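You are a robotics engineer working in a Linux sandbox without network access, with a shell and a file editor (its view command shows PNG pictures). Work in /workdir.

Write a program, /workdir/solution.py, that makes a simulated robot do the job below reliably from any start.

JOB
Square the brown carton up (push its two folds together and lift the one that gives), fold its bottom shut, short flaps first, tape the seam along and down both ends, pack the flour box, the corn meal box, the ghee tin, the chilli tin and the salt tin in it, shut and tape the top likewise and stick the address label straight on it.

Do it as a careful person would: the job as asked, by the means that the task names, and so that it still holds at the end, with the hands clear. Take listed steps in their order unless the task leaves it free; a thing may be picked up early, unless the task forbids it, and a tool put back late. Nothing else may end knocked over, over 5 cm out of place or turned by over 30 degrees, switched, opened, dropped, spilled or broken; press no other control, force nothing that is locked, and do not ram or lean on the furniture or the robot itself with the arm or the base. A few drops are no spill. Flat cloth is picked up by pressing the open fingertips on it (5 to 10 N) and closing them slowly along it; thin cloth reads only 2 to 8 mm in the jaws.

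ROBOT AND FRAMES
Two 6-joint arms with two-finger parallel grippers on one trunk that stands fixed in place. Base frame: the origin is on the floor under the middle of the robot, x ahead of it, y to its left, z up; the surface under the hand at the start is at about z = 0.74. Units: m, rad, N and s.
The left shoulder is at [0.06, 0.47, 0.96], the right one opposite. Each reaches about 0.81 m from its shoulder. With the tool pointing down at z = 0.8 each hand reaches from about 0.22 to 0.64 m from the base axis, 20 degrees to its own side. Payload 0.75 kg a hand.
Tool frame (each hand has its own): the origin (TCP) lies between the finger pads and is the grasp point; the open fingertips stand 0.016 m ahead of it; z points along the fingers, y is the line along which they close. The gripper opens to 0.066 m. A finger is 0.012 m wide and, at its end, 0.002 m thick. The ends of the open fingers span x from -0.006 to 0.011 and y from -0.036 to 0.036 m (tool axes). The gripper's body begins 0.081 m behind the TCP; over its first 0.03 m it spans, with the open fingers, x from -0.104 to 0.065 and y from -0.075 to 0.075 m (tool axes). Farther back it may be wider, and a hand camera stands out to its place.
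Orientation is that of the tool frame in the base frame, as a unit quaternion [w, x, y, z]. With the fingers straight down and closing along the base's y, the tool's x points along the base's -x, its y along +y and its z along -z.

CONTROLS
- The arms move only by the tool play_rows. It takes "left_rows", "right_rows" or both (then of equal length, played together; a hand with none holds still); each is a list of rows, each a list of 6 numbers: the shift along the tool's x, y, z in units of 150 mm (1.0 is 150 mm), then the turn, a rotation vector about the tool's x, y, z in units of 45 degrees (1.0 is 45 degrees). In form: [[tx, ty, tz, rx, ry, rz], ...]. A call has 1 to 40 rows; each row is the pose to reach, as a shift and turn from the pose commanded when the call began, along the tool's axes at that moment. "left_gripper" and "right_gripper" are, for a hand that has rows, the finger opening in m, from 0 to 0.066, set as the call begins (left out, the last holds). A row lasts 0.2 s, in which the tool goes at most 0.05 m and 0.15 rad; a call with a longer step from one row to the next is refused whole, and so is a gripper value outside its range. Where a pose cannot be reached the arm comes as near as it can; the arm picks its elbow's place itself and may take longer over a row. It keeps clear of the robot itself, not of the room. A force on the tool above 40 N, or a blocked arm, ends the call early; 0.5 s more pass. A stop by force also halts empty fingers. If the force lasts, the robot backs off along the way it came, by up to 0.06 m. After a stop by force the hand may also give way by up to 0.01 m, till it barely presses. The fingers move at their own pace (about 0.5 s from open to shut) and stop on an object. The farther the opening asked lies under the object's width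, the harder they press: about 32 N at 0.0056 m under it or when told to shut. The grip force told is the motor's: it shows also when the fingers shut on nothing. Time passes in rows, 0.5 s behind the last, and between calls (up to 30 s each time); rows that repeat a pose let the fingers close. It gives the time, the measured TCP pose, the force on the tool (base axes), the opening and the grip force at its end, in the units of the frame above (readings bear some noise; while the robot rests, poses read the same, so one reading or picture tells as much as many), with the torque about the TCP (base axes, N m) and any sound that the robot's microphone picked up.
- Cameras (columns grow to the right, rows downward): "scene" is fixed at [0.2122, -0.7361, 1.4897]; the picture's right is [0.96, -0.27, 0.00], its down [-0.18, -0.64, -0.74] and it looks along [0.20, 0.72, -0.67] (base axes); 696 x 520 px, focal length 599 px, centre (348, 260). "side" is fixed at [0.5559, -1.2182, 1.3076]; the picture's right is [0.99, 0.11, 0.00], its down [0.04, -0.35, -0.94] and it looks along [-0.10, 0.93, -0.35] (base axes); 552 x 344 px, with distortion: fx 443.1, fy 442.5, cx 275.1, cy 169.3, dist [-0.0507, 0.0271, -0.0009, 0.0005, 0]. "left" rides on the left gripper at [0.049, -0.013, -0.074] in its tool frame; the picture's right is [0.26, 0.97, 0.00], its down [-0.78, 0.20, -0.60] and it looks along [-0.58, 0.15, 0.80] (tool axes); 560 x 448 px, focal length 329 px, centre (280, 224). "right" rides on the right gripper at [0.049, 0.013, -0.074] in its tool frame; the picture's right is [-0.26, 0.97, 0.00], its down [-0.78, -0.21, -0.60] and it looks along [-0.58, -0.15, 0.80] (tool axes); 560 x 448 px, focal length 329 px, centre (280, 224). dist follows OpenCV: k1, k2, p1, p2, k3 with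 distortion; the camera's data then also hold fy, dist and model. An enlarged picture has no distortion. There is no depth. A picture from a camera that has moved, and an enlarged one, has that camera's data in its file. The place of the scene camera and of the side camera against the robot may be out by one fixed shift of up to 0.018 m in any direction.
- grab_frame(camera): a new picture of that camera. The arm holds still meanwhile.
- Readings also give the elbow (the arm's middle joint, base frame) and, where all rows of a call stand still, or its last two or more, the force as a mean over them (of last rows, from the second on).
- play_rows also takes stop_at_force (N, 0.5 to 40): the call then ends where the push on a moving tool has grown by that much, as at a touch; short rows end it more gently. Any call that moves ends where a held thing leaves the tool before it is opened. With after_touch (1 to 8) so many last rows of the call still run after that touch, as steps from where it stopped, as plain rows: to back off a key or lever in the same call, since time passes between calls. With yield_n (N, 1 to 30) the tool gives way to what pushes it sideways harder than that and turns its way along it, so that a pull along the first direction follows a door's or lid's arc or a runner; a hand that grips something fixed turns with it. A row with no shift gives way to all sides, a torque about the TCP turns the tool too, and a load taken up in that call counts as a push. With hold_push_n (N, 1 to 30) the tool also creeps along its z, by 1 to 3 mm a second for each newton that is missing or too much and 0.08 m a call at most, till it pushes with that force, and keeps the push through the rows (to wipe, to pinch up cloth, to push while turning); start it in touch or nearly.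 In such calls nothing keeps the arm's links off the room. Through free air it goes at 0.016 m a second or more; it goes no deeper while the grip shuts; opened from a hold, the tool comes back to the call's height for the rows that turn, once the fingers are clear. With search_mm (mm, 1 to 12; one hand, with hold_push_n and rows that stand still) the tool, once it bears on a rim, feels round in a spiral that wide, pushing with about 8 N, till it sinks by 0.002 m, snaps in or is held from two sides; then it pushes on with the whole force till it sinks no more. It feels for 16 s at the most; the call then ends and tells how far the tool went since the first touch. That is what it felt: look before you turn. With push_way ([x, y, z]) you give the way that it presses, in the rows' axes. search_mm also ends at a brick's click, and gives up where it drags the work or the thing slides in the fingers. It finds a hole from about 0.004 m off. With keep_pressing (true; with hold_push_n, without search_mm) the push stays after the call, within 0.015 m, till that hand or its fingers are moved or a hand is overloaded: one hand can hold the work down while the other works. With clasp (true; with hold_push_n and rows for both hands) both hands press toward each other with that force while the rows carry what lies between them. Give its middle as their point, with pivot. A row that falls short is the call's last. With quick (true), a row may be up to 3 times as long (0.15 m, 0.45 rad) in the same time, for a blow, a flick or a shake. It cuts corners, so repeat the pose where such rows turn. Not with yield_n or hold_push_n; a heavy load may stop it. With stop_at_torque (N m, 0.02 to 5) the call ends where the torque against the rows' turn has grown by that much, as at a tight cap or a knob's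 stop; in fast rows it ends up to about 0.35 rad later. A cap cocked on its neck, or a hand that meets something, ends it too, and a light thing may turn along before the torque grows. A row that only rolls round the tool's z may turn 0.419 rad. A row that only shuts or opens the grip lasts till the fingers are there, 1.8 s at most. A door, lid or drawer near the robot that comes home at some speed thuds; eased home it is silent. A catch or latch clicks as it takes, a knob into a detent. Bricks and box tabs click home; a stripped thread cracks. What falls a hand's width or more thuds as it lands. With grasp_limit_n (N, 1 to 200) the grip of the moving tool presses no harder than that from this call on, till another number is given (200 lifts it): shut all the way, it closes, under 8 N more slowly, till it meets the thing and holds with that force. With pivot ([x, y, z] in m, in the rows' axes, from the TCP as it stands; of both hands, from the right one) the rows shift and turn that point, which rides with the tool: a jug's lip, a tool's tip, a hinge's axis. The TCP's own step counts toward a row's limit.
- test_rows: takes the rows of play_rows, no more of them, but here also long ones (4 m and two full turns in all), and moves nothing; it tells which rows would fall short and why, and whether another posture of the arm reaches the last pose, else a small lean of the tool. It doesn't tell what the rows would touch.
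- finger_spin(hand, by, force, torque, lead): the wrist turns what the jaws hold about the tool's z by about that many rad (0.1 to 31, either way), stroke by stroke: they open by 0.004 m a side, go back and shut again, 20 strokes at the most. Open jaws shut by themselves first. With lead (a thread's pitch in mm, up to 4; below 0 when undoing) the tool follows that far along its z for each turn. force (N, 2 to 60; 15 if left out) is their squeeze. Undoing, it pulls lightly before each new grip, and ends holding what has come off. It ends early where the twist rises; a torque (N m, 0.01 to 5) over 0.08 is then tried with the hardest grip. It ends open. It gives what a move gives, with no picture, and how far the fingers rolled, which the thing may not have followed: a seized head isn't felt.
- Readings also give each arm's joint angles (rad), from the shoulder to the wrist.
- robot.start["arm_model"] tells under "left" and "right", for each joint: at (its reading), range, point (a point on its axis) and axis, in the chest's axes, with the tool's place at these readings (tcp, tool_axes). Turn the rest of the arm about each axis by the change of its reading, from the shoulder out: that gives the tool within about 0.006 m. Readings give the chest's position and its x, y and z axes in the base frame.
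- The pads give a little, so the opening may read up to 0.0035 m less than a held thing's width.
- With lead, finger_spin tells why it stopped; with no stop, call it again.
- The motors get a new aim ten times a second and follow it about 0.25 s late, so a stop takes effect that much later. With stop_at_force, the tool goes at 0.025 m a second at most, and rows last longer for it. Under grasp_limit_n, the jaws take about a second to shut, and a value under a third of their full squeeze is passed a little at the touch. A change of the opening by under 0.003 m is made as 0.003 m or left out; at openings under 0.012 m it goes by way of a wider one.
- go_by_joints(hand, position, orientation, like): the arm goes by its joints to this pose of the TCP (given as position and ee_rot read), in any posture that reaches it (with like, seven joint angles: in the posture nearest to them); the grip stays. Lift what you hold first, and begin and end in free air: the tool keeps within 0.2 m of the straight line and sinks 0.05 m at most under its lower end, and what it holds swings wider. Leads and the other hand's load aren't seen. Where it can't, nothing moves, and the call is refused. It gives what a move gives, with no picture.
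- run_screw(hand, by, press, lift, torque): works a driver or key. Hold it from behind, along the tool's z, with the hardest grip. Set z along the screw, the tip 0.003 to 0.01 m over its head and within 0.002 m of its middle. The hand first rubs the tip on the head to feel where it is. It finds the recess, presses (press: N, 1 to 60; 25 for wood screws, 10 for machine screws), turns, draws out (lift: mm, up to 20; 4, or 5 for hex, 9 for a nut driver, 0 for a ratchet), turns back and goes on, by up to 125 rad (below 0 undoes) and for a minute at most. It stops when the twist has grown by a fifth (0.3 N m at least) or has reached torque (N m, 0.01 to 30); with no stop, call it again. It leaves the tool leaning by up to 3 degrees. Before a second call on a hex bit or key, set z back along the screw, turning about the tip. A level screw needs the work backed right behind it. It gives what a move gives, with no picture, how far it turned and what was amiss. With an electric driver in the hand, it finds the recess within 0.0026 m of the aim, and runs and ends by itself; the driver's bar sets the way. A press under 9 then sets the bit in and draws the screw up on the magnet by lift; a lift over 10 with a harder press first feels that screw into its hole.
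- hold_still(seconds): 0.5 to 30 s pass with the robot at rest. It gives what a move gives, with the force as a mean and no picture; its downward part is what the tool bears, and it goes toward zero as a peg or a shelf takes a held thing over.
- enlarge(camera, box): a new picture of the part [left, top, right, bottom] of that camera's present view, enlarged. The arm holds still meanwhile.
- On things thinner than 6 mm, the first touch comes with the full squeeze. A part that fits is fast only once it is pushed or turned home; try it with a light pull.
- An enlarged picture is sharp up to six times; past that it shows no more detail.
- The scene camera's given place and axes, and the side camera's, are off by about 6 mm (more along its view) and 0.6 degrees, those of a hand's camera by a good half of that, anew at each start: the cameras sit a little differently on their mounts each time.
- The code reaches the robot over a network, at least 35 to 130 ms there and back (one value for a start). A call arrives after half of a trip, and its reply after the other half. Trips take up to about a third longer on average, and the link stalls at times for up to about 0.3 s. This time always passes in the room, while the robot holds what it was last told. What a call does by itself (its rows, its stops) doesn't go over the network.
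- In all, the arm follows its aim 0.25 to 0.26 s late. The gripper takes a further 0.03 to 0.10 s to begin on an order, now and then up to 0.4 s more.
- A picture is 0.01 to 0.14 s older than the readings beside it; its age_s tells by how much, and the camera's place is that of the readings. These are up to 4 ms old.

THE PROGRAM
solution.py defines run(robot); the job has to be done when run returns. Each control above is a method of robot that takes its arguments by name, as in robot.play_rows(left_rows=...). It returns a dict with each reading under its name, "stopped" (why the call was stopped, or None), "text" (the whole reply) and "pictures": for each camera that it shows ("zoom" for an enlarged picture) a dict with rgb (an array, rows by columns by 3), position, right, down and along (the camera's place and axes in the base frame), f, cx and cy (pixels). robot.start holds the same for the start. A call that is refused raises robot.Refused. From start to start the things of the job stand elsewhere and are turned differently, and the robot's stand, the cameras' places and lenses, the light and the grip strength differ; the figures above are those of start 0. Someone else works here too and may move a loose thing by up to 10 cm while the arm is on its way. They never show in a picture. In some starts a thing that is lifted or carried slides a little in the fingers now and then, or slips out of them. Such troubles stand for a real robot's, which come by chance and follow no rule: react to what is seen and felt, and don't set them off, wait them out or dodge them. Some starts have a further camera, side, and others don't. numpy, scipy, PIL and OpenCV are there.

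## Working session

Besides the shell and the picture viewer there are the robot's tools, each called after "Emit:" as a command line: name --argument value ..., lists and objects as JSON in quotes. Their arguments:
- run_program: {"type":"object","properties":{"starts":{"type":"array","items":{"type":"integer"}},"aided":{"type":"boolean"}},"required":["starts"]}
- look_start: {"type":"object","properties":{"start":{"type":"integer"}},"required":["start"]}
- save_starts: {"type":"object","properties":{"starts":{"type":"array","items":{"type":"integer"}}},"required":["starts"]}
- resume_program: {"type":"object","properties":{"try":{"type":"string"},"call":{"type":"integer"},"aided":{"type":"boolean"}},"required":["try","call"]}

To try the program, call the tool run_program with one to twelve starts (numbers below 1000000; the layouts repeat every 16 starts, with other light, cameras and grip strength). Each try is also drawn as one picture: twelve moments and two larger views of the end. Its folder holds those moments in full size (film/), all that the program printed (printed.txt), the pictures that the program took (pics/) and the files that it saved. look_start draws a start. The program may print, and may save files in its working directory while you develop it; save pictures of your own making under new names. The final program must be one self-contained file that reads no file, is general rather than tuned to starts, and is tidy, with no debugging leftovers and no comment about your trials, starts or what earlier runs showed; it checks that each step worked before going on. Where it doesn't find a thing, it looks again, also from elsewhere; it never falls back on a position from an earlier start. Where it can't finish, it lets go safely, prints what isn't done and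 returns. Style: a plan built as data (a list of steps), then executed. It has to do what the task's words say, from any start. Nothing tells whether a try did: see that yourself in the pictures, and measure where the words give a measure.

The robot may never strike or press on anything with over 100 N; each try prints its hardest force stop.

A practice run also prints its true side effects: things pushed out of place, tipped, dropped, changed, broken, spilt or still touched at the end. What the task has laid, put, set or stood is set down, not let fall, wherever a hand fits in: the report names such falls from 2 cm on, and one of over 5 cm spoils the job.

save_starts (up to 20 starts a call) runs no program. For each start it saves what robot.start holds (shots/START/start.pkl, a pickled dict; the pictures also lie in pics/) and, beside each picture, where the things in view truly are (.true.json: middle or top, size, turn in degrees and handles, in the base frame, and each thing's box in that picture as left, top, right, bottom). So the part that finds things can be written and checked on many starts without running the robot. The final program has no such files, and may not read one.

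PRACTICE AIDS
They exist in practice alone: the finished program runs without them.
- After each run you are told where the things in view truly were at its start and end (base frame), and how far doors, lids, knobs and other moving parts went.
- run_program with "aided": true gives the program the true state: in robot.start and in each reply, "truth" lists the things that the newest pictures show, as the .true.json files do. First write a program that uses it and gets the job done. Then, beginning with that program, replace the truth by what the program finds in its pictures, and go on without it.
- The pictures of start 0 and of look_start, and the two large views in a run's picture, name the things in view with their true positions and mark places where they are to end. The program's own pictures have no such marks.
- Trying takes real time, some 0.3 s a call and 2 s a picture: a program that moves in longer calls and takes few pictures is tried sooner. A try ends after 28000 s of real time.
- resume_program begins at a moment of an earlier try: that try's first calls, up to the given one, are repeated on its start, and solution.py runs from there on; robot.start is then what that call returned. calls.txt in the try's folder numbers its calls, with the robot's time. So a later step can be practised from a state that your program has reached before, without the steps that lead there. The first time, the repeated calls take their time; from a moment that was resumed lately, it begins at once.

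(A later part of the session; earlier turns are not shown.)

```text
truly, at the start (base frame, m): brown carton middle [0.419, 0.132, 0.742], turned -109.0 degrees; flour box middle [0.393, 0.371, 0.761], turned 1.0 degrees; brown carton inside top [0.377, 0.146, 0.818], turned -109.0 degrees; corn meal box middle [0.541, 0.351, 0.761], turned -175.0 degrees; ghee tin middle [0.291, 0.327, 0.761], turned 85.0 degrees; chilli tin middle [0.242, 0.409, 0.758], turned -69.0 degrees; salt tin middle [0.341, 0.53, 0.758], turned 84.0 degrees; address label middle [0.422, -0.469, 0.815], turned -67.0 degrees; brown carton back bottom flap middle [0.286, 0.019, 0.751], turned to 0.0 degrees (shut 90.0, open 0.0); brown carton back wall middle [0.37, -0.01, 0.751], turned to 178.0 degrees (shut 90.0, open 0.0); brown carton back top flap middle [0.454, -0.039, 0.751], turned to 0.0 degrees (shut 90.0, open 0.0); brown carton front bottom flap middle [0.335, 0.161, 0.742], turned to 0.0 degrees (shut 90.0, open 0.0); brown carton left bottom flap middle [0.349, 0.188, 0.748], turned to 0.0 degrees (shut 90.0, open 0.0); brown carton left wall middle [0.429, 0.16, 0.748], turned to 2.0 degrees (shut 90.0, open 0.0); brown carton front top flap middle [0.503, 0.102, 0.742], turned to 0.0 degrees (shut 90.0, open 0.0); brown carton left top flap middle [0.509, 0.132, 0.748], turned to 0.0 degrees (shut 90.0, open 0.0)
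truly, at the end (base frame, m): brown carton middle [0.344, -0.044, 0.792], turned 160.0 degrees; flour box middle [0.324, 0.048, 0.768], turned 160.0 degrees; brown carton inside top [0.371, 0.028, 0.748], turned 160.0 degrees; corn meal box middle [0.323, 0.049, 0.81], turned -20.0 degrees; ghee tin middle [0.416, -0.039, 0.768], turned 46.0 degrees; salt tin middle [0.387, 0.026, 0.764], turned 50.0 degrees; address label middle [0.356, -0.004, 0.845], turned -110.0 degrees; red tape gun middle [0.385, -0.265, 0.769], turned 6.0 degrees; label feeder middle [0.446, -0.459, 0.777], turned -67.0 degrees; brown carton back top flap middle [0.384, 0.065, 0.843], turned to 90.3 degrees (shut 90.0, open 0.0); brown carton back wall middle [0.397, 0.1, 0.792], turned to 90.1 degrees (shut 90.0, open 0.0); brown carton right top flap middle [0.306, 0.052, 0.839], turned to 90.0 degrees (shut 90.0, open 0.0); brown carton right wall middle [0.27, 0.065, 0.792], turned to 89.9 degrees (shut 90.0, open 0.0); brown carton front top flap middle [0.358, -0.008, 0.843], turned to 90.3 degrees (shut 90.0, open 0.0); brown carton left top flap middle [0.435, 0.005, 0.839], turned to 90.0 degrees (shut 90.0, open 0.0); brown carton left wall middle [0.471, -0.008, 0.792], turned to 89.9 degrees (shut 90.0, open 0.0)
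truly, parts that move: brown carton back bottom flap turns from 90 (shut) to 0 (open) degrees: 0 at the start, -1.9 to 90.9 on the way, 90 at the end; brown carton back wall turns from 90 (shut) to 0 (open) degrees: 178 at the start, 45 to 178 on the way, 90.1 at the end; brown carton back top flap turns from 90 (shut) to 0 (open) degrees: 0 at the start, -105.8 to 90.3 on the way, 90.3 at the end; brown carton front bottom flap turns from 90 (shut) to 0 (open) degrees: 0 at the start, 0 to 90.9 on the way, 90 at the end; brown carton left bottom flap turns from 90 (shut) to 0 (open) degrees: 0 at the start, 0 to 150.1 on the way, 89.7 at the end; brown carton left wall turns from 90 (shut) to 0 (open) degrees: 2 at the start, 2 to 96.5 on the way, 89.9 at the end; brown carton front top flap turns from 90 (shut) to 0 (open) degrees: 0 at the start, -105.2 to 90.3 on the way, 90.3 at the end; brown carton left top flap turns from 90 (shut) to 0 (open) degrees: 0 at the start, -109.2 to 123.8 on the way, 90 at the end

start 104: the program ran to its end; ended at 1318 s after 666 calls; force stops 0; side effects: none; picture: runs/119_start104/film.png
truly, at the start (base frame, m): brown carton middle [0.438, 0.176, 0.742], turned -90.0 degrees; flour box middle [0.456, 0.448, 0.761], turned -35.0 degrees; brown carton inside top [0.394, 0.176, 0.818], turned -90.0 degrees; corn meal box middle [0.575, 0.519, 0.761], turned 24.0 degrees; ghee tin middle [0.298, 0.356, 0.761], turned -72.0 degrees; chilli tin middle [0.446, 0.635, 0.758], turned -171.0 degrees; salt tin middle [0.28, 0.47, 0.758], turned 159.0 degrees; address label middle [0.438, -0.37, 0.815], turned -64.0 degrees; brown carton back bottom flap middle [0.35, 0.026, 0.751], turned to 0.0 degrees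 (shut 90.0, open 0.0); brown carton right bottom flap middle [0.354, -0.004, 0.744], turned to -0.0 degrees (shut 90.0, open 0.0); brown carton front bottom flap middle [0.349, 0.176, 0.742], turned to 0.0 degrees (shut 90.0, open 0.0); brown carton back wall middle [0.439, 0.026, 0.751], turned to 178.0 degrees (shut 90.0, open 0.0); brown carton left bottom flap middle [0.353, 0.206, 0.748], turned to 0.0 degrees (shut 90.0, open 0.0); brown carton right wall middle [0.439, -0.004, 0.744], turned to 2.0 degrees (shut 90.0, open 0.0); brown carton left wall middle [0.438, 0.206, 0.748], turned to 2.0 degrees (shut 90.0, open 0.0); brown carton back top flap middle [0.527, 0.026, 0.751], turned to 0.0 degrees (shut 90.0, open 0.0)
truly, at the end (base frame, m): brown carton middle [0.334, -0.042, 0.792], turned 160.0 degrees; flour box middle [0.315, 0.054, 0.768], turned -20.0 degrees; corn meal box middle [0.313, 0.052, 0.81], turned 160.0 degrees; ghee tin middle [0.401, -0.03, 0.768], turned -109.0 degrees; chilli tin middle [0.431, 0.04, 0.765], turned 171.0 degrees; address label middle [0.348, 0.002, 0.845], turned -110.0 degrees; label feeder middle [0.461, -0.359, 0.777], turned -64.0 degrees; brown carton back top flap middle [0.373, 0.067, 0.843], turned to 90.3 degrees (shut 90.0, open 0.0); brown carton back wall middle [0.386, 0.103, 0.792], turned to 90.7 degrees (shut 90.0, open 0.0); brown carton right top flap middle [0.296, 0.054, 0.839], turned to 90.0 degrees (shut 90.0, open 0.0); brown carton right wall middle [0.26, 0.067, 0.792], turned to 89.3 degrees (shut 90.0, open 0.0); red tape gun middle [0.509, -0.179, 0.769], turned 0.0 degrees; brown carton front top flap middle [0.347, -0.006, 0.843], turned to 90.3 degrees (shut 90.0, open 0.0);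 brown carton left top flap middle [0.424, 0.006, 0.839], turned to 90.0 degrees (shut 90.0, open 0.0); brown carton back bottom flap middle [0.373, 0.067, 0.742], turned to 90.0 degrees (shut 90.0, open 0.0); brown carton left wall middle [0.46, -0.006, 0.792], turned to 89.3 degrees (shut 90.0, open 0.0)
truly, parts that move: brown carton back bottom flap turns from 90 (shut) to 0 (open) degrees: 0 at the start, -2 to 90.5 on the way, 90 at the end; brown carton right bottom flap turns from 90 (shut) to 0 (open) degrees: -0 at the start, -0 to 147.2 on the way, 89.7 at the end; brown carton front bottom flap turns from 90 (shut) to 0 (open) degrees: 0 at the start, 0 to 90.5 on the way, 90 at the end; brown carton back wall turns from 90 (shut) to 0 (open) degrees: 178 at the start, 45 to 178 on the way, 90.7 at the end; brown carton left bottom flap turns from 90 (shut) to 0 (open) degrees: 0 at the start, 0 to 145.6 on the way, 89.7 at the end; brown carton right wall turns from 90 (shut) to 0 (open) degrees: 2 at the start, 2 to 135 on the way, 89.3 at the end; brown carton left wall turns from 90 (shut) to 0 (open) degrees: 2 at the start, 2 to 97.2 on the way, 89.3 at the end; brown carton back top flap turns from 90 (shut) to 0 (open) degrees: 0 at the start, -105.5 to 90.3 on the way, 90.3 at the end

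start 105: the program ran to its end; ended at 1471 s after 700 calls; force stops 1, the hardest at 40 N; side effects: none; picture: runs/119_start105/film.png
truly, at the start (base frame, m): brown carton middle [0.423, 0.103, 0.742], turned -94.0 degrees; flour box middle [0.608, 0.311, 0.761], turned -37.0 degrees; brown carton inside top [0.378, 0.105, 0.818], turned -94.0 degrees; corn meal box middle [0.54, 0.492, 0.761], turned 10.0 degrees; ghee tin middle [0.369, 0.281, 0.761], turned -147.0 degrees; chilli tin middle [0.481, 0.382, 0.758], turned -93.0 degrees; salt tin middle [0.345, 0.384, 0.758], turned -31.0 degrees; address label middle [0.62, -0.43, 0.815], turned -112.0 degrees; brown carton back bottom flap middle [0.325, -0.042, 0.751], turned to 0.0 degrees (shut 90.0, open 0.0); brown carton back wall middle [0.414, -0.047, 0.751], turned to 178.0 degrees (shut 90.0, open 0.0); brown carton front bottom flap middle [0.334, 0.108, 0.742], turned to 0.0 degrees (shut 90.0, open 0.0); brown carton right wall middle [0.412, -0.077, 0.744], turned to 2.0 degrees (shut 90.0, open 0.0); brown carton left bottom flap middle [0.34, 0.138, 0.748], turned to 0.0 degrees (shut 90.0, open 0.0); brown carton left wall middle [0.425, 0.133, 0.748], turned to 2.0 degrees (shut 90.0, open 0.0); brown carton back top flap middle [0.502, -0.053, 0.751], turned to 0.0 degrees (shut 90.0, open 0.0); brown carton left top flap middle [0.51, 0.127, 0.748], turned to 0.0 degrees (shut 90.0, open 0.0)
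truly, at the end (base frame, m): brown carton middle [0.34, -0.042, 0.792], turned 160.0 degrees; flour box middle [0.318, 0.049, 0.81], turned -19.0 degrees; brown carton inside top [0.366, 0.03, 0.748], turned 160.0 degrees; corn meal box middle [0.317, 0.051, 0.768], turned 161.0 degrees; ghee tin middle [0.402, -0.027, 0.768], turned 150.0 degrees; chilli tin middle [0.434, 0.039, 0.765], turned -59.0 degrees; salt tin middle [0.381, 0.03, 0.764], turned -32.0 degrees; address label middle [0.352, 0.002, 0.845], turned -111.0 degrees; brown carton back top flap middle [0.378, 0.067, 0.843], turned to 90.3 degrees (shut 90.0, open 0.0); brown carton back wall middle [0.391, 0.103, 0.792], turned to 90.3 degrees (shut 90.0, open 0.0); brown carton right top flap middle [0.301, 0.054, 0.839], turned to 90.0 degrees (shut 90.0, open 0.0); red tape gun middle [0.493, -0.235, 0.769], turned 17.0 degrees; brown carton right wall middle [0.265, 0.067, 0.792], turned to 89.7 degrees (shut 90.0, open 0.0); brown carton front top flap middle [0.353, -0.006, 0.843], turned to 90.3 degrees (shut 90.0, open 0.0); brown carton left top flap middle [0.43, 0.007, 0.839], turned to 90.0 degrees (shut 90.0, open 0.0); brown carton back bottom flap middle [0.378, 0.067, 0.742], turned to 90.0 degrees (shut 90.0, open 0.0)
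truly, parts that move: brown carton back bottom flap turns from 90 (shut) to 0 (open) degrees: 0 at the start, -2 to 90.9 on the way, 90 at the end; brown carton back wall turns from 90 (shut) to 0 (open) degrees: 178 at the start, 45 to 178 on the way, 90.3 at the end; brown carton front bottom flap turns from 90 (shut) to 0 (open) degrees: 0 at the start, 0 to 90.8 on the way, 90 at the end; brown carton right wall turns from 90 (shut) to 0 (open) degrees: 2 at the start, 2 to 135 on the way, 89.7 at the end; brown carton left bottom flap turns from 90 (shut) to 0 (open) degrees: 0 at the start, 0 to 147.3 on the way, 89.7 at the end; brown carton left wall turns from 90 (shut) to 0 (open) degrees: 2 at the start, 2 to 99.2 on the way, 89.7 at the end; brown carton back top flap turns from 90 (shut) to 0 (open) degrees: 0 at the start, -107.6 to 90.3 on the way, 90.3 at the end; brown carton left top flap turns from 90 (shut) to 0 (open) degrees: 0 at the start, -108.2 to 126.4 on the way, 90 at the end

start 106: the program ran to its end; ended at 1501 s after 732 calls; force stops 0; side effects: none; picture: runs/119_start106/film.png
truly, at the start (base frame, m): brown carton middle [0.387, 0.111, 0.742], turned -110.0 degrees; flour box middle [0.315, 0.455, 0.761], turned -58.0 degrees; brown carton inside top [0.345, 0.127, 0.818], turned -110.0 degrees; corn meal box middle [0.451, 0.34, 0.761], turned -175.0 degrees; ghee tin middle [0.34, 0.303, 0.761], turned -114.0 degrees; chilli tin middle [0.228, 0.221, 0.758], turned -87.0 degrees; salt tin middle [0.568, 0.326, 0.758], turned -20.0 degrees; address label middle [0.539, -0.428, 0.815], turned -80.0 degrees; brown carton back bottom flap middle [0.251, 0.002, 0.751], turned to 0.0 degrees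 (shut 90.0, open 0.0); brown carton back wall middle [0.334, -0.029, 0.751], turned to 178.0 degrees (shut 90.0, open 0.0); brown carton back top flap middle [0.418, -0.06, 0.751], turned to 0.0 degrees (shut 90.0, open 0.0); brown carton front bottom flap middle [0.304, 0.142, 0.742], turned to 0.0 degrees (shut 90.0, open 0.0); brown carton left bottom flap middle [0.318, 0.169, 0.748], turned to 0.0 degrees (shut 90.0, open 0.0); brown carton left wall middle [0.397, 0.139, 0.748], turned to 2.0 degrees (shut 90.0, open 0.0); brown carton front top flap middle [0.47, 0.08, 0.742], turned to 0.0 degrees (shut 90.0, open 0.0); brown carton left top flap middle [0.477, 0.11, 0.748], turned to 0.0 degrees (shut 90.0, open 0.0)
truly, at the end (base frame, m): brown carton middle [0.305, -0.056, 0.792], turned 150.0 degrees; flour box middle [0.3, 0.043, 0.768], turned -29.0 degrees; brown carton inside top [0.343, 0.01, 0.748], turned 150.0 degrees; corn meal box middle [0.297, 0.041, 0.81], turned -29.0 degrees; ghee tin middle [0.37, -0.052, 0.768], turned 167.0 degrees; chilli tin middle [0.411, 0.007, 0.765], turned -70.0 degrees; salt tin middle [0.362, 0.005, 0.764], turned -39.0 degrees; address label middle [0.326, -0.009, 0.845], turned -119.0 degrees; red tape gun middle [0.472, -0.266, 0.769], turned -1.0 degrees; brown carton back top flap middle [0.356, 0.047, 0.843], turned to 90.2 degrees (shut 90.0, open 0.0); brown carton right top flap middle [0.281, 0.047, 0.839], turned to 89.9 degrees (shut 90.0, open 0.0); brown carton back wall middle [0.375, 0.08, 0.792], turned to 92.4 degrees (shut 90.0, open 0.0); brown carton front top flap middle [0.323, -0.023, 0.843], turned to 90.2 degrees (shut 90.0, open 0.0); label feeder middle [0.565, -0.423, 0.777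], turned -80.0 degrees; brown carton right wall middle [0.247, 0.065, 0.792], turned to 87.6 degrees (shut 90.0, open 0.0); brown carton left top flap middle [0.399, -0.023, 0.839], turned to 89.9 degrees (shut 90.0, open 0.0)
truly, parts that move: brown carton back bottom flap turns from 90 (shut) to 0 (open) degrees: 0 at the start, -2 to 90.4 on the way, 90 at the end; brown carton back wall turns from 90 (shut) to 0 (open) degrees: 178 at the start, 45 to 178 on the way, 92.4 at the end; brown carton back top flap turns from 90 (shut) to 0 (open) degrees: 0 at the start, -101.7 to 90.3 on the way, 90.2 at the end; brown carton front bottom flap turns from 90 (shut) to 0 (open) degrees: 0 at the start, -0.1 to 90.4 on the way, 90 at the end; brown carton left bottom flap turns from 90 (shut) to 0 (open) degrees: 0 at the start, 0 to 147.7 on the way, 89.7 at the end; brown carton left wall turns from 90 (shut) to 0 (open) degrees: 2 at the start, 2 to 97.6 on the way, 87.6 at the end; brown carton front top flap turns from 90 (shut) to 0 (open) degrees: 0 at the start, -105.4 to 90.3 on the way, 90.2 at the end; brown carton left top flap turns from 90 (shut) to 0 (open) degrees: 0 at the start, -107.1 to 128.2 on the way, 89.9 at the end

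start 107: the program ran to its end; ended at 445 s after 196 calls; force stops 0; side effects: none; picture: runs/119_start107/film.png
truly, at the start (base frame, m): brown carton middle [0.469, 0.183, 0.742], turned -81.0 degrees; flour box middle [0.587, 0.405, 0.761], turned 154.0 degrees; brown carton inside top [0.425, 0.177, 0.818], turned -81.0 degrees; corn meal box middle [0.614, 0.587, 0.761], turned 156.0 degrees; ghee tin middle [0.444, 0.489, 0.761], turned -97.0 degrees; chilli tin middle [0.46, 0.574, 0.758], turned 103.0 degrees; salt tin middle [0.392, 0.374, 0.758], turned 94.0 degrees; address label middle [0.637, -0.327, 0.815], turned -85.0 degrees; brown carton back bottom flap middle [0.404, 0.022, 0.751], turned to 0.0 degrees (shut 90.0, open 0.0); brown carton right bottom flap middle [0.412, -0.007, 0.744], turned to -0.0 degrees (shut 90.0, open 0.0); brown carton front bottom flap middle [0.382, 0.17, 0.742], turned to 0.0 degrees (shut 90.0, open 0.0); brown carton back wall middle [0.492, 0.035, 0.751], turned to 178.0 degrees (shut 90.0, open 0.0); brown carton left bottom flap middle [0.381, 0.2, 0.748], turned to 0.0 degrees (shut 90.0, open 0.0); brown carton left wall middle [0.465, 0.213, 0.748], turned to 2.0 degrees (shut 90.0, open 0.0); brown carton left top flap middle [0.549, 0.226, 0.748], turned to 0.0 degrees (shut 90.0, open 0.0); brown carton back top flap middle [0.58, 0.049, 0.751], turned to 0.0 degrees (shut 90.0, open 0.0)
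truly, at the end (base frame, m): brown carton middle [0.363, -0.074, 0.866], turned -26.0 degrees; flour box middle [0.587, 0.405, 0.761], turned 154.0 degrees; brown carton inside top [0.396, -0.005, 0.911], turned -26.0 degrees; corn meal box middle [0.614, 0.587, 0.761], turned 156.0 degrees; ghee tin middle [0.444, 0.489, 0.761], turned -97.0 degrees; chilli tin middle [0.46, 0.574, 0.758], turned 103.0 degrees; salt tin middle [0.392, 0.374, 0.758], turned 94.0 degrees; address label middle [0.637, -0.327, 0.815], turned -85.0 degrees; brown carton front bottom flap middle [0.372, -0.056, 0.95], turned to 31.8 degrees (shut 90.0, open 0.0); brown carton back bottom flap middle [0.434, 0.06, 0.955], turned to 3.7 degrees (shut 90.0, open 0.0); brown carton left bottom flap middle [0.336, 0.022, 0.913], turned to 90.3 degrees (shut 90.0, open 0.0); brown carton back wall middle [0.435, 0.062, 0.866], turned to 92.3 degrees (shut 90.0, open 0.0); brown carton left wall middle [0.303, 0.04, 0.866], turned to 87.7 degrees (shut 90.0, open 0.0); brown carton right bottom flap middle [0.462, -0.035, 0.917], turned to 83.9 degrees (shut 90.0, open 0.0); brown carton front top flap middle [0.363, -0.075, 0.778], turned to -1.1 degrees (shut 90.0, open 0.0); brown carton right wall middle [0.495, -0.052, 0.866], turned to 87.7 degrees (shut 90.0, open 0.0)
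truly, parts that move: brown carton back bottom flap turns from 90 (shut) to 0 (open) degrees: 0 at the start, -1.8 to 18.6 on the way, 3.7 at the end; brown carton right bottom flap turns from 90 (shut) to 0 (open) degrees: -0 at the start, -0 to 139 on the way, 83.9 at the end; brown carton front bottom flap turns from 90 (shut) to 0 (open) degrees: 0 at the start, 0 to 57.7 on the way, 31.8 at the end; brown carton back wall turns from 90 (shut) to 0 (open) degrees: 178 at the start, 45 to 178 on the way, 92.3 at the end; brown carton left bottom flap turns from 90 (shut) to 0 (open) degrees: 0 at the start, 0 to 149.8 on the way, 90.3 at the end; brown carton left wall turns from 90 (shut) to 0 (open) degrees: 2 at the start, 2 to 98.2 on the way, 87.7 at the end; brown carton left top flap turns from 90 (shut) to 0 (open) degrees: 0 at the start, 0 to 0 on the way, -0 at the end; brown carton back top flap turns from 90 (shut) to 0 (open) degrees: 0 at the start, -1.1 to 8.4 on the way, 2.6 at the end
Stopped: a hand was stopped at a flap. Not done: fold the bottom's long flaps; tape the bottom; tip the box onto its end; stand it on its bottom; open its top wide; pack the goods; fold the top's short flaps; fold the top's long flaps; tape the top; stick the label on.

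start 108: the program ran to its end; ended at 1378 s after 692 calls; force stops 0; side effects: none; picture: runs/119_start108/film.png
truly, at the start (base frame, m): brown carton middle [0.478, 0.088, 0.742], turned -170.0 degrees; flour box middle [0.501, 0.315, 0.761], turned -61.0 degrees; brown carton inside top [0.47, 0.132, 0.818], turned -170.0 degrees; corn meal box middle [0.394, 0.486, 0.761], turned 35.0 degrees; ghee tin middle [0.35, 0.37, 0.761], turned 138.0 degrees; chilli tin middle [0.608, 0.354, 0.758], turned -66.0 degrees; salt tin middle [0.268, 0.235, 0.758], turned 142.0 degrees; address label middle [0.428, -0.421, 0.815], turned -100.0 degrees; label feeder middle [0.454, -0.425, 0.777], turned -100.0 degrees; brown carton front bottom flap middle [0.462, 0.176, 0.742], turned to 0.0 degrees (shut 90.0, open 0.0); brown carton left bottom flap middle [0.492, 0.177, 0.748], turned to 0.0 degrees (shut 90.0, open 0.0); brown carton back bottom flap middle [0.314, 0.149, 0.751], turned to 0.0 degrees (shut 90.0, open 0.0); red tape gun middle [0.515, -0.269, 0.769], turned -1.0 degrees; brown carton left wall middle [0.507, 0.094, 0.748], turned to 2.0 degrees (shut 90.0, open 0.0)
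truly, at the end (base frame, m): brown carton middle [0.345, -0.042, 0.792], turned 160.0 degrees; flour box middle [0.327, 0.048, 0.81], turned -20.0 degrees; brown carton inside top [0.371, 0.03, 0.748], turned 160.0 degrees; corn meal box middle [0.327, 0.05, 0.768], turned 160.0 degrees; ghee tin middle [0.41, -0.032, 0.768], turned 87.0 degrees; chilli tin middle [0.439, 0.041, 0.765], turned -34.0 degrees; salt tin middle [0.388, 0.023, 0.764], turned 128.0 degrees; address label middle [0.356, -0.001, 0.845], turned -111.0 degrees; label feeder middle [0.454, -0.425, 0.777], turned -100.0 degrees; brown carton back top flap middle [0.384, 0.067, 0.843], turned to 90.3 degrees (shut 90.0, open 0.0); brown carton back wall middle [0.397, 0.103, 0.792], turned to 90.4 degrees (shut 90.0, open 0.0); brown carton right top flap middle [0.307, 0.054, 0.839], turned to 90.0 degrees (shut 90.0, open 0.0); red tape gun middle [0.52, -0.273, 0.769], turned -1.0 degrees; brown carton right wall middle [0.271, 0.067, 0.792], turned to 89.6 degrees (shut 90.0, open 0.0); brown carton front top flap middle [0.358, -0.006, 0.843], turned to 90.3 degrees (shut 90.0, open 0.0); brown carton left top flap middle [0.436, 0.007, 0.839], turned to 90.0 degrees (shut 90.0, open 0.0)
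truly, parts that move: brown carton front bottom flap turns from 90 (shut) to 0 (open) degrees: 0 at the start, -0.1 to 90.6 on the way, 90 at the end; brown carton left bottom flap turns from 90 (shut) to 0 (open) degrees: 0 at the start, 0 to 147.2 on the way, 89.7 at the end; brown carton back bottom flap turns from 90 (shut) to 0 (open) degrees: 0 at the start, -2 to 90.6 on the way, 90 at the end; brown carton left wall turns from 90 (shut) to 0 (open) degrees: 2 at the start, 2 to 97.5 on the way, 89.6 at the end; brown carton back wall turns from 90 (shut) to 0 (open) degrees: 178 at the start, 45 to 178 on the way, 90.4 at the end; brown carton back top flap turns from 90 (shut) to 0 (open) degrees: 0 at the start, -105.2 to 90.3 on the way, 90.3 at the end; brown carton right top flap turns from 90 (shut) to 0 (open) degrees: -0 at the start, -101.5 to 95.4 on the way, 90 at the end; brown carton front top flap turns from 90 (shut) to 0 (open) degrees: 0 at the start, -104.3 to 90.3 on the way, 90.3 at the end

start 109: the program ran to its end; ended at 510 s after 240 calls; force stops 0; side effects: none; picture: runs/119_start109/film.png
truly, at the start (base frame, m): brown carton middle [0.486, 0.102, 0.742], turned -93.0 degrees; flour box middle [0.455, 0.362, 0.761], turned -10.0 degrees; brown carton inside top [0.441, 0.105, 0.818], turned -93.0 degrees; corn meal box middle [0.603, 0.507, 0.761], turned -128.0 degrees; ghee tin middle [0.462, 0.255, 0.761], turned 110.0 degrees; chilli tin middle [0.333, 0.277, 0.758], turned 100.0 degrees; salt tin middle [0.327, 0.361, 0.758], turned 57.0 degrees; address label middle [0.602, -0.427, 0.815], turned -113.0 degrees; brown carton back bottom flap middle [0.388, -0.042, 0.751], turned to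 0.0 degrees (shut 90.0, open 0.0); brown carton right bottom flap middle [0.39, -0.073, 0.744], turned to -0.0 degrees (shut 90.0, open 0.0); brown carton front bottom flap middle [0.397, 0.107, 0.742], turned to 0.0 degrees (shut 90.0, open 0.0); brown carton left bottom flap middle [0.403, 0.137, 0.748], turned to 0.0 degrees (shut 90.0, open 0.0); brown carton back wall middle [0.477, -0.048, 0.751], turned to 178.0 degrees (shut 90.0, open 0.0); brown carton left wall middle [0.487, 0.132, 0.748], turned to 2.0 degrees (shut 90.0, open 0.0); brown carton back top flap middle [0.565, -0.053, 0.751], turned to 0.0 degrees (shut 90.0, open 0.0); red tape gun middle [0.462, -0.234, 0.769], turned 8.0 degrees
truly, at the end (base frame, m): brown carton middle [0.308, 0.054, 0.866], turned -89.0 degrees; flour box middle [0.455, 0.362, 0.761], turned -10.0 degrees; brown carton inside top [0.384, 0.055, 0.911], turned -89.0 degrees; corn meal box middle [0.603, 0.507, 0.761], turned -128.0 degrees; ghee tin middle [0.561, 0.301, 0.761], turned 111.0 degrees; chilli tin middle [0.368, 0.446, 0.758], turned 100.0 degrees; salt tin middle [0.327, 0.361, 0.758], turned 57.0 degrees; address label middle [0.602, -0.427, 0.815], turned -113.0 degrees; brown carton left bottom flap middle [0.383, 0.138, 0.945], turned to 34.0 degrees (shut 90.0, open 0.0); brown carton left wall middle [0.383, 0.16, 0.866], turned to 88.5 degrees (shut 90.0, open 0.0); brown carton front bottom flap middle [0.307, 0.054, 0.955], turned to -0.7 degrees (shut 90.0, open 0.0); brown carton right bottom flap middle [0.385, -0.054, 0.951], turned to 0.5 degrees (shut 90.0, open 0.0); brown carton left top flap middle [0.383, 0.16, 0.782], turned to -0.0 degrees (shut 90.0, open 0.0); brown carton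 back bottom flap middle [0.462, 0.052, 0.955], turned to -0.8 degrees (shut 90.0, open 0.0); red tape gun middle [0.462, -0.234, 0.769], turned 8.0 degrees; brown carton right wall middle [0.386, -0.054, 0.866], turned to 88.5 degrees (shut 90.0, open 0.0)
truly, parts that move: brown carton back bottom flap turns from 90 (shut) to 0 (open) degrees: 0 at the start, -2 to 0 on the way, -0.8 at the end; brown carton right bottom flap turns from 90 (shut) to 0 (open) degrees: -0 at the start, -4.9 to 19.8 on the way, 0.5 at the end; brown carton front bottom flap turns from 90 (shut) to 0 (open) degrees: 0 at the start, -0.7 to 0.1 on the way, -0.7 at the end; brown carton left bottom flap turns from 90 (shut) to 0 (open) degrees: 0 at the start, 0 to 63.7 on the way, 34 at the end; brown carton back wall turns from 90 (shut) to 0 (open) degrees: 178 at the start, 45 to 178 on the way, 91.5 at the end; brown carton left wall turns from 90 (shut) to 0 (open) degrees: 2 at the start, 2 to 98.4 on the way, 88.5 at the end; brown carton back top flap turns from 90 (shut) to 0 (open) degrees: 0 at the start, 0 to 0.5 on the way, 0.5 at the end; brown carton left top flap turns from 90 (shut) to 0 (open) degrees: 0 at the start, 0 to 0 on the way, -0 at the end
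Stopped: it did not come out right. Not done: fold the bottom's short flaps; fold the bottom's long flaps; tape the bottom; tip the box onto its end; stand it on its bottom; open its top wide; pack the goods; fold the top's short flaps; fold the top's long flaps; tape the top; stick the label on.

start 110: the program ran to its end; ended at 1501 s after 719 calls; force stops 0; side effects: none; picture: runs/119_start110/film.png
truly, at the start (base frame, m): brown carton middle [0.52, 0.205, 0.742], turned -90.0 degrees; flour box middle [0.652, 0.369, 0.761], turned -37.0 degrees; brown carton inside top [0.475, 0.205, 0.818], turned -90.0 degrees; corn meal box middle [0.653, 0.546, 0.761], turned 9.0 degrees; ghee tin middle [0.374, 0.515, 0.761], turned 85.0 degrees; chilli tin middle [0.564, 0.565, 0.758], turned 38.0 degrees; salt tin middle [0.346, 0.404, 0.758], turned 89.0 degrees; address label middle [0.625, -0.31, 0.815], turned -90.0 degrees; brown carton back bottom flap middle [0.431, 0.055, 0.751], turned to 0.0 degrees (shut 90.0, open 0.0); brown carton right bottom flap middle [0.435, 0.025, 0.744], turned to -0.0 degrees (shut 90.0, open 0.0); brown carton back wall middle [0.52, 0.055, 0.751], turned to 178.0 degrees (shut 90.0, open 0.0); brown carton right wall middle [0.52, 0.025, 0.744], turned to 2.0 degrees (shut 90.0, open 0.0); brown carton front bottom flap middle [0.431, 0.205, 0.742], turned to 0.0 degrees (shut 90.0, open 0.0); brown carton left bottom flap middle [0.435, 0.235, 0.748], turned to 0.0 degrees (shut 90.0, open 0.0); red tape gun middle [0.534, -0.151, 0.769], turned 10.0 degrees; brown carton right top flap middle [0.605, 0.025, 0.744], turned to -0.0 degrees (shut 90.0, open 0.0)
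truly, at the end (base frame, m): brown carton middle [0.346, -0.026, 0.792], turned 166.0 degrees; flour box middle [0.313, 0.067, 0.768], turned -13.0 degrees; brown carton inside top [0.365, 0.048, 0.748], turned 166.0 degrees; corn meal box middle [0.311, 0.064, 0.81], turned 167.0 degrees; ghee tin middle [0.406, -0.009, 0.768], turned 19.0 degrees; chilli tin middle [0.426, 0.064, 0.765], turned 20.0 degrees; salt tin middle [0.37, 0.05, 0.761], turned 87.0 degrees; address label middle [0.353, 0.017, 0.845], turned -104.0 degrees; brown carton back top flap middle [0.368, 0.087, 0.843], turned to 90.2 degrees (shut 90.0, open 0.0); brown carton back wall middle [0.378, 0.124, 0.792], turned to 92.5 degrees (shut 90.0, open 0.0); brown carton right top flap middle [0.296, 0.067, 0.839], turned to 89.9 degrees (shut 90.0, open 0.0); brown carton right wall middle [0.258, 0.075, 0.792], turned to 87.5 degrees (shut 90.0, open 0.0); brown carton left top flap middle [0.428, 0.031, 0.839], turned to 89.9 degrees (shut 90.0, open 0.0); brown carton front top flap middle [0.356, 0.011, 0.843], turned to 90.2 degrees (shut 90.0, open 0.0); brown carton back bottom flap middle [0.368, 0.087, 0.742], turned to 90.0 degrees (shut 90.0, open 0.0); red tape gun middle [0.533, -0.148, 0.769], turned 10.0 degrees
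truly, parts that move: brown carton back bottom flap turns from 90 (shut) to 0 (open) degrees: 0 at the start, -2.1 to 90.4 on the way, 90 at the end; brown carton right bottom flap turns from 90 (shut) to 0 (open) degrees: -0 at the start, -0 to 146.4 on the way, 89.7 at the end; brown carton back wall turns from 90 (shut) to 0 (open) degrees: 178 at the start, 45 to 178 on the way, 92.5 at the end; brown carton right wall turns from 90 (shut) to 0 (open) degrees: 2 at the start, 2 to 135 on the way, 87.5 at the end; brown carton front bottom flap turns from 90 (shut) to 0 (open) degrees: 0 at the start, 0 to 90.3 on the way, 90 at the end; brown carton left bottom flap turns from 90 (shut) to 0 (open) degrees: 0 at the start, 0 to 148.5 on the way, 89.7 at the end; brown carton right top flap turns from 90 (shut) to 0 (open) degrees: -0 at the start, -101.9 to 95.4 on the way, 89.9 at the end; brown carton left wall turns from 90 (shut) to 0 (open) degrees: 2 at the start, 2 to 96.5 on the way, 87.5 at the end

start 111: the program ran to its end; ended at 1320 s after 668 calls; force stops 0; side effects: none; picture: runs/119_start111/film.png
truly, at the start (base frame, m): brown carton middle [0.384, 0.122, 0.742], turned -64.0 degrees; flour box middle [0.608, 0.331, 0.761], turned -108.0 degrees; brown carton inside top [0.344, 0.102, 0.818], turned -64.0 degrees; corn meal box middle [0.592, 0.47, 0.761], turned -7.0 degrees; ghee tin middle [0.478, 0.466, 0.761], turned 96.0 degrees; chilli tin middle [0.363, 0.296, 0.758], turned -109.0 degrees; salt tin middle [0.333, 0.382, 0.758], turned 98.0 degrees; address label middle [0.491, -0.431, 0.815], turned -87.0 degrees; brown carton back bottom flap middle [0.37, -0.052, 0.751], turned to 0.0 degrees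 (shut 90.0, open 0.0); brown carton front bottom flap middle [0.304, 0.082, 0.742], turned to 0.0 degrees (shut 90.0, open 0.0); brown carton right bottom flap middle [0.387, -0.077, 0.744], turned to -0.0 degrees (shut 90.0, open 0.0); brown carton left bottom flap middle [0.294, 0.111, 0.748], turned to 0.0 degrees (shut 90.0, open 0.0); brown carton back wall middle [0.45, -0.013, 0.751], turned to 178.0 degrees (shut 90.0, open 0.0); brown carton left wall middle [0.37, 0.149, 0.748], turned to 2.0 degrees (shut 90.0, open 0.0); brown carton back top flap middle [0.53, 0.027, 0.751], turned to 0.0 degrees (shut 90.0, open 0.0); brown carton front top flap middle [0.463, 0.161, 0.742], turned to 0.0 degrees (shut 90.0, open 0.0)
truly, at the end (base frame, m): brown carton middle [0.335, -0.036, 0.792], turned 160.0 degrees; flour box middle [0.31, 0.059, 0.81], turned -20.0 degrees; brown carton inside top [0.362, 0.036, 0.748], turned 160.0 degrees; corn meal box middle [0.314, 0.059, 0.768], turned -19.0 degrees; ghee tin middle [0.407, -0.029, 0.768], turned 28.0 degrees; chilli tin middle [0.43, 0.048, 0.765], turned -71.0 degrees; salt tin middle [0.379, 0.038, 0.764], turned 98.0 degrees; address label middle [0.346, 0.01, 0.845], turned -110.0 degrees; red tape gun middle [0.465, -0.238, 0.769], turned 16.0 degrees; brown carton back top flap middle [0.369, 0.075, 0.843], turned to 90.3 degrees (shut 90.0, open 0.0); brown carton back wall middle [0.382, 0.111, 0.792], turned to 92.6 degrees (shut 90.0, open 0.0); label feeder middle [0.517, -0.43, 0.777], turned -87.0 degrees; brown carton right top flap middle [0.295, 0.063, 0.839], turned to 90.0 degrees (shut 90.0, open 0.0); brown carton right wall middle [0.259, 0.075, 0.792], turned to 87.4 degrees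 (shut 90.0, open 0.0); brown carton front top flap middle [0.349, 0.0, 0.843], turned to 90.3 degrees (shut 90.0, open 0.0); brown carton left top flap middle [0.423, 0.012, 0.839], turned to 90.0 degrees (shut 90.0, open 0.0)
truly, parts that move: brown carton back bottom flap turns from 90 (shut) to 0 (open) degrees: 0 at the start, -1.9 to 90.3 on the way, 90 at the end; brown carton front bottom flap turns from 90 (shut) to 0 (open) degrees: 0 at the start, 0 to 90.3 on the way, 90 at the end; brown carton right bottom flap turns from 90 (shut) to 0 (open) degrees: -0 at the start, -0.1 to 147.7 on the way, 89.7 at the end; brown carton left bottom flap turns from 90 (shut) to 0 (open) degrees: 0 at the start, 0 to 148 on the way, 89.7 at the end; brown carton back wall turns from 90 (shut) to 0 (open) degrees: 178 at the start, 45 to 178 on the way, 92.6 at the end; brown carton left wall turns from 90 (shut) to 0 (open) degrees: 2 at the start, 2 to 99.2 on the way, 87.4 at the end; brown carton back top flap turns from 90 (shut) to 0 (open) degrees: 0 at the start, -103.7 to 90.3 on the way, 90.3 at the end; brown carton front top flap turns from 90 (shut) to 0 (open) degrees: 0 at the start, -104.1 to 90.3 on the way, 90.3 at the end
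```

View /workdir/runs/119_start107/film.png

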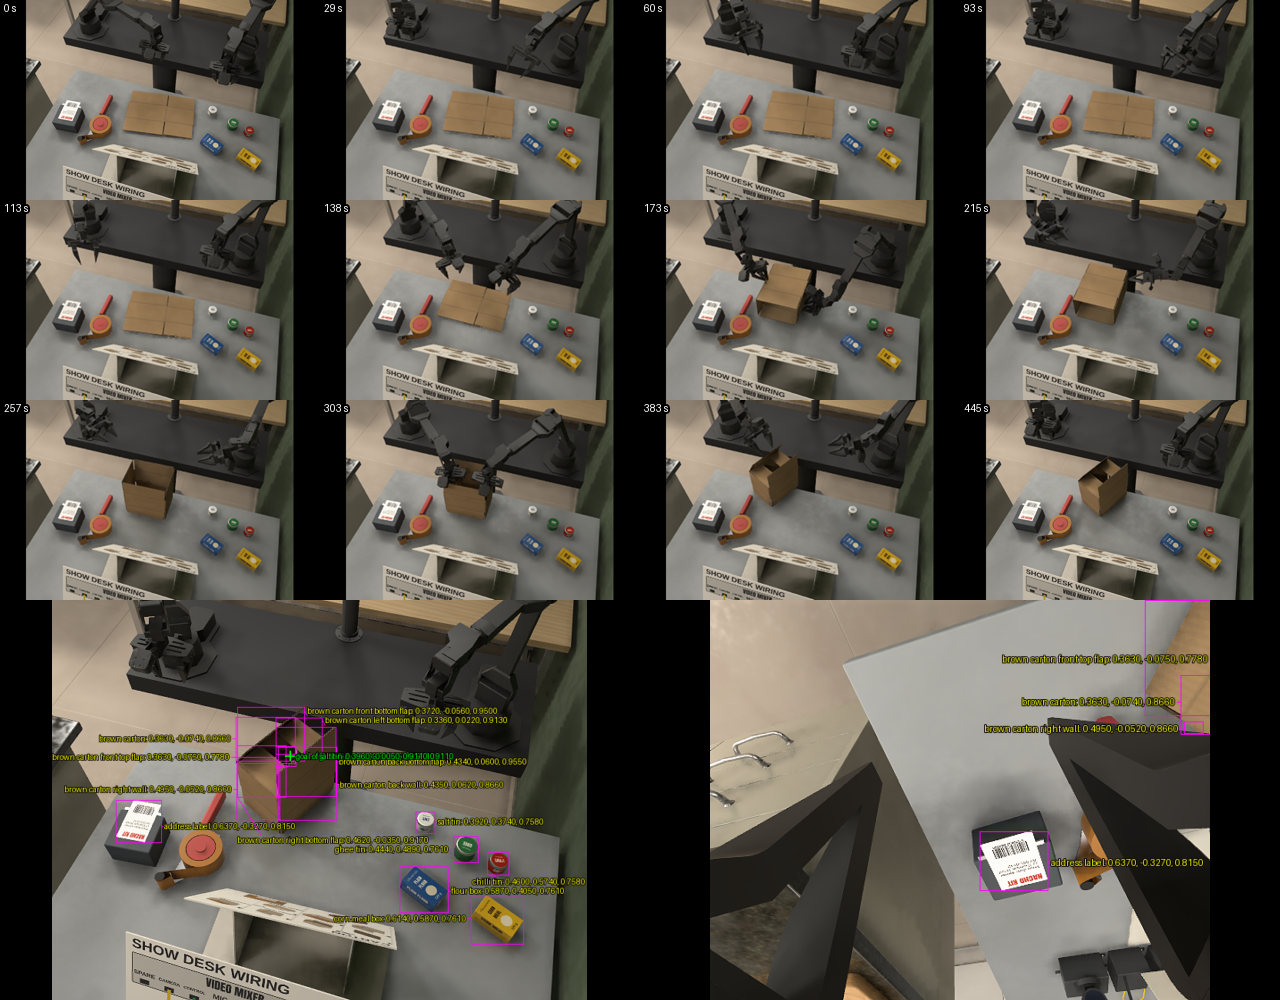

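View /workdir/runs/119_start109/film.png

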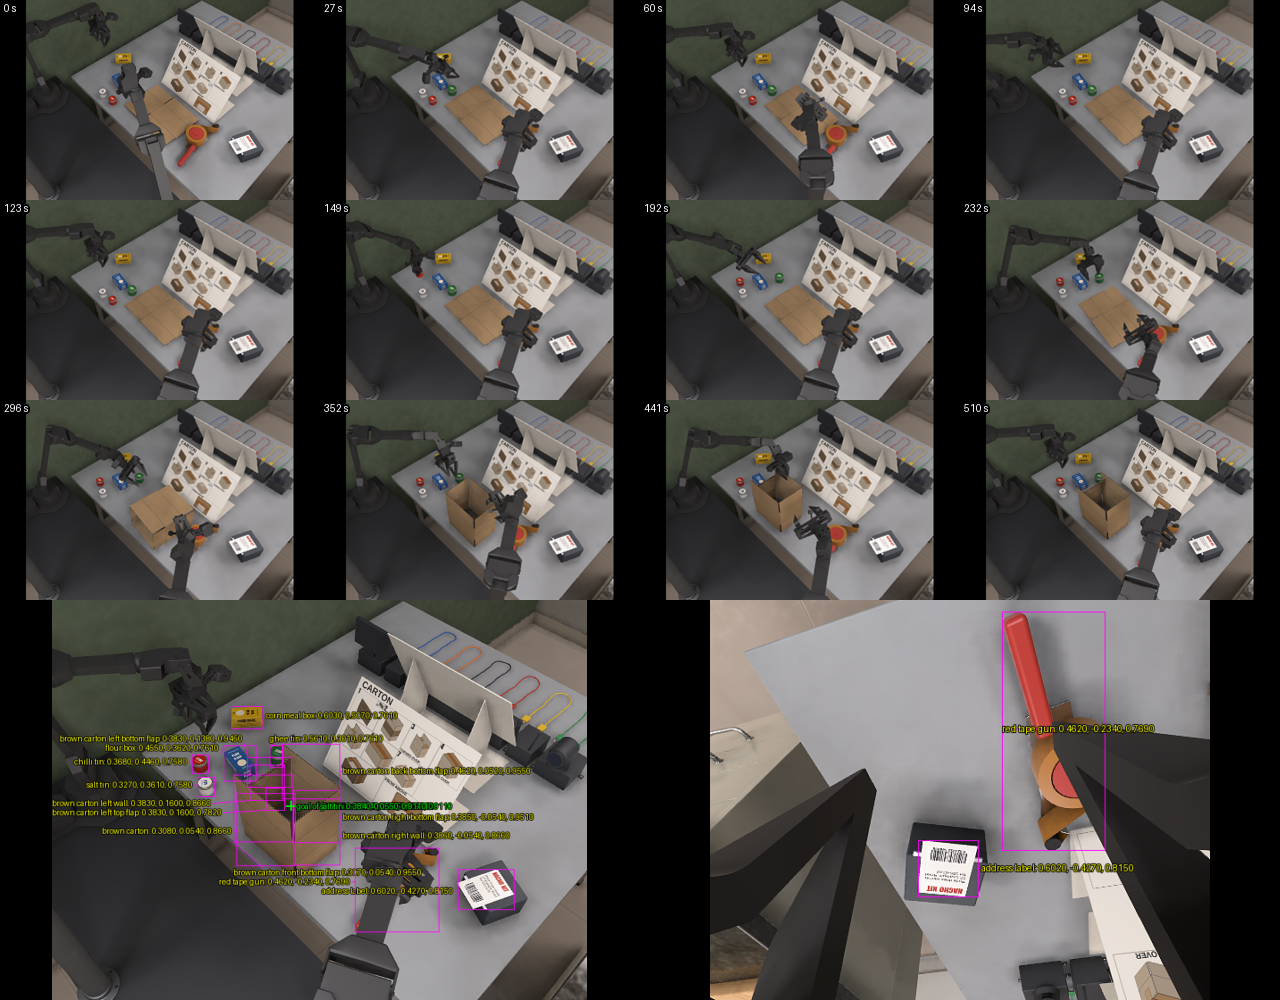

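```bash
cd /workdir/runs; ls 119_start107 119_start107/film; tail -45 119_start107/calls.txt | cut -c1-220; echo; ls 119_start109/pics | tail -30
```

```text
119_start107:
calls.txt
film
film.png
pics
printed.txt
solution.py

119_start107/film:
00_0s.png
01_29s.png
02_60s.png
03_93s.png
04_113s.png
05_138s.png
06_173s.png
07_215s.png
08_257s.png
09_303s.png
10_383s.png
11_445s.png
152 357.3 s play_rows
153 358.1 s play_rows
154 358.9 s play_rows
155 360.0 s play_rows
156 361.2 s play_rows
157 362.3 s play_rows
158 363.3 s play_rows
159 364.4 s play_rows
160 365.3 s play_rows
161 371.9 s hold_still
162 374.1 s play_rows
163 375.2 s play_rows
164 376.2 s play_rows
165 382.9 s play_rows
166 383.0 s grab_frame
167 388.1 s play_rows
168 388.2 s grab_frame
169 393.2 s play_rows
170 394.5 s play_rows
171 396.1 s play_rows
172 397.8 s play_rows
173 400.5 s play_rows
174 401.7 s play_rows
175 403.2 s play_rows
176 405.5 s play_rows
177 406.5 s play_rows
178 411.0 s play_rows
179 411.1 s grab_frame
180 412.0 s play_rows
181 412.1 s grab_frame
182 418.9 s play_rows
183 424.0 s play_rows
184 425.2 s play_rows
185 426.6 s play_rows
186 427.7 s play_rows
187 428.6 s play_rows
188 429.4 s play_rows
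189 430.5 s play_rows
190 431.9 s play_rows
191 433.2 s play_rows
192 434.9 s play_rows
193 436.1 s play_rows
194 437.5 s play_rows
195 441.6 s play_rows
196 444.5 s play_rows

116_right.json
116_right.png
127_left.json
127_left.png
129_right.json
129_right.png
152_left.json
152_left.png
154_right.json
154_right.png
172_left.json
172_left.png
175_right.json
175_right.png
203_left.json
203_left.png
205_right.json
205_right.png
229_left.json
229_left.png
231_right.json
231_right.png
243_left.json
243_left.png
245_right.json
245_right.png
269_left.json
269_left.png
271_right.json
271_right.png
```

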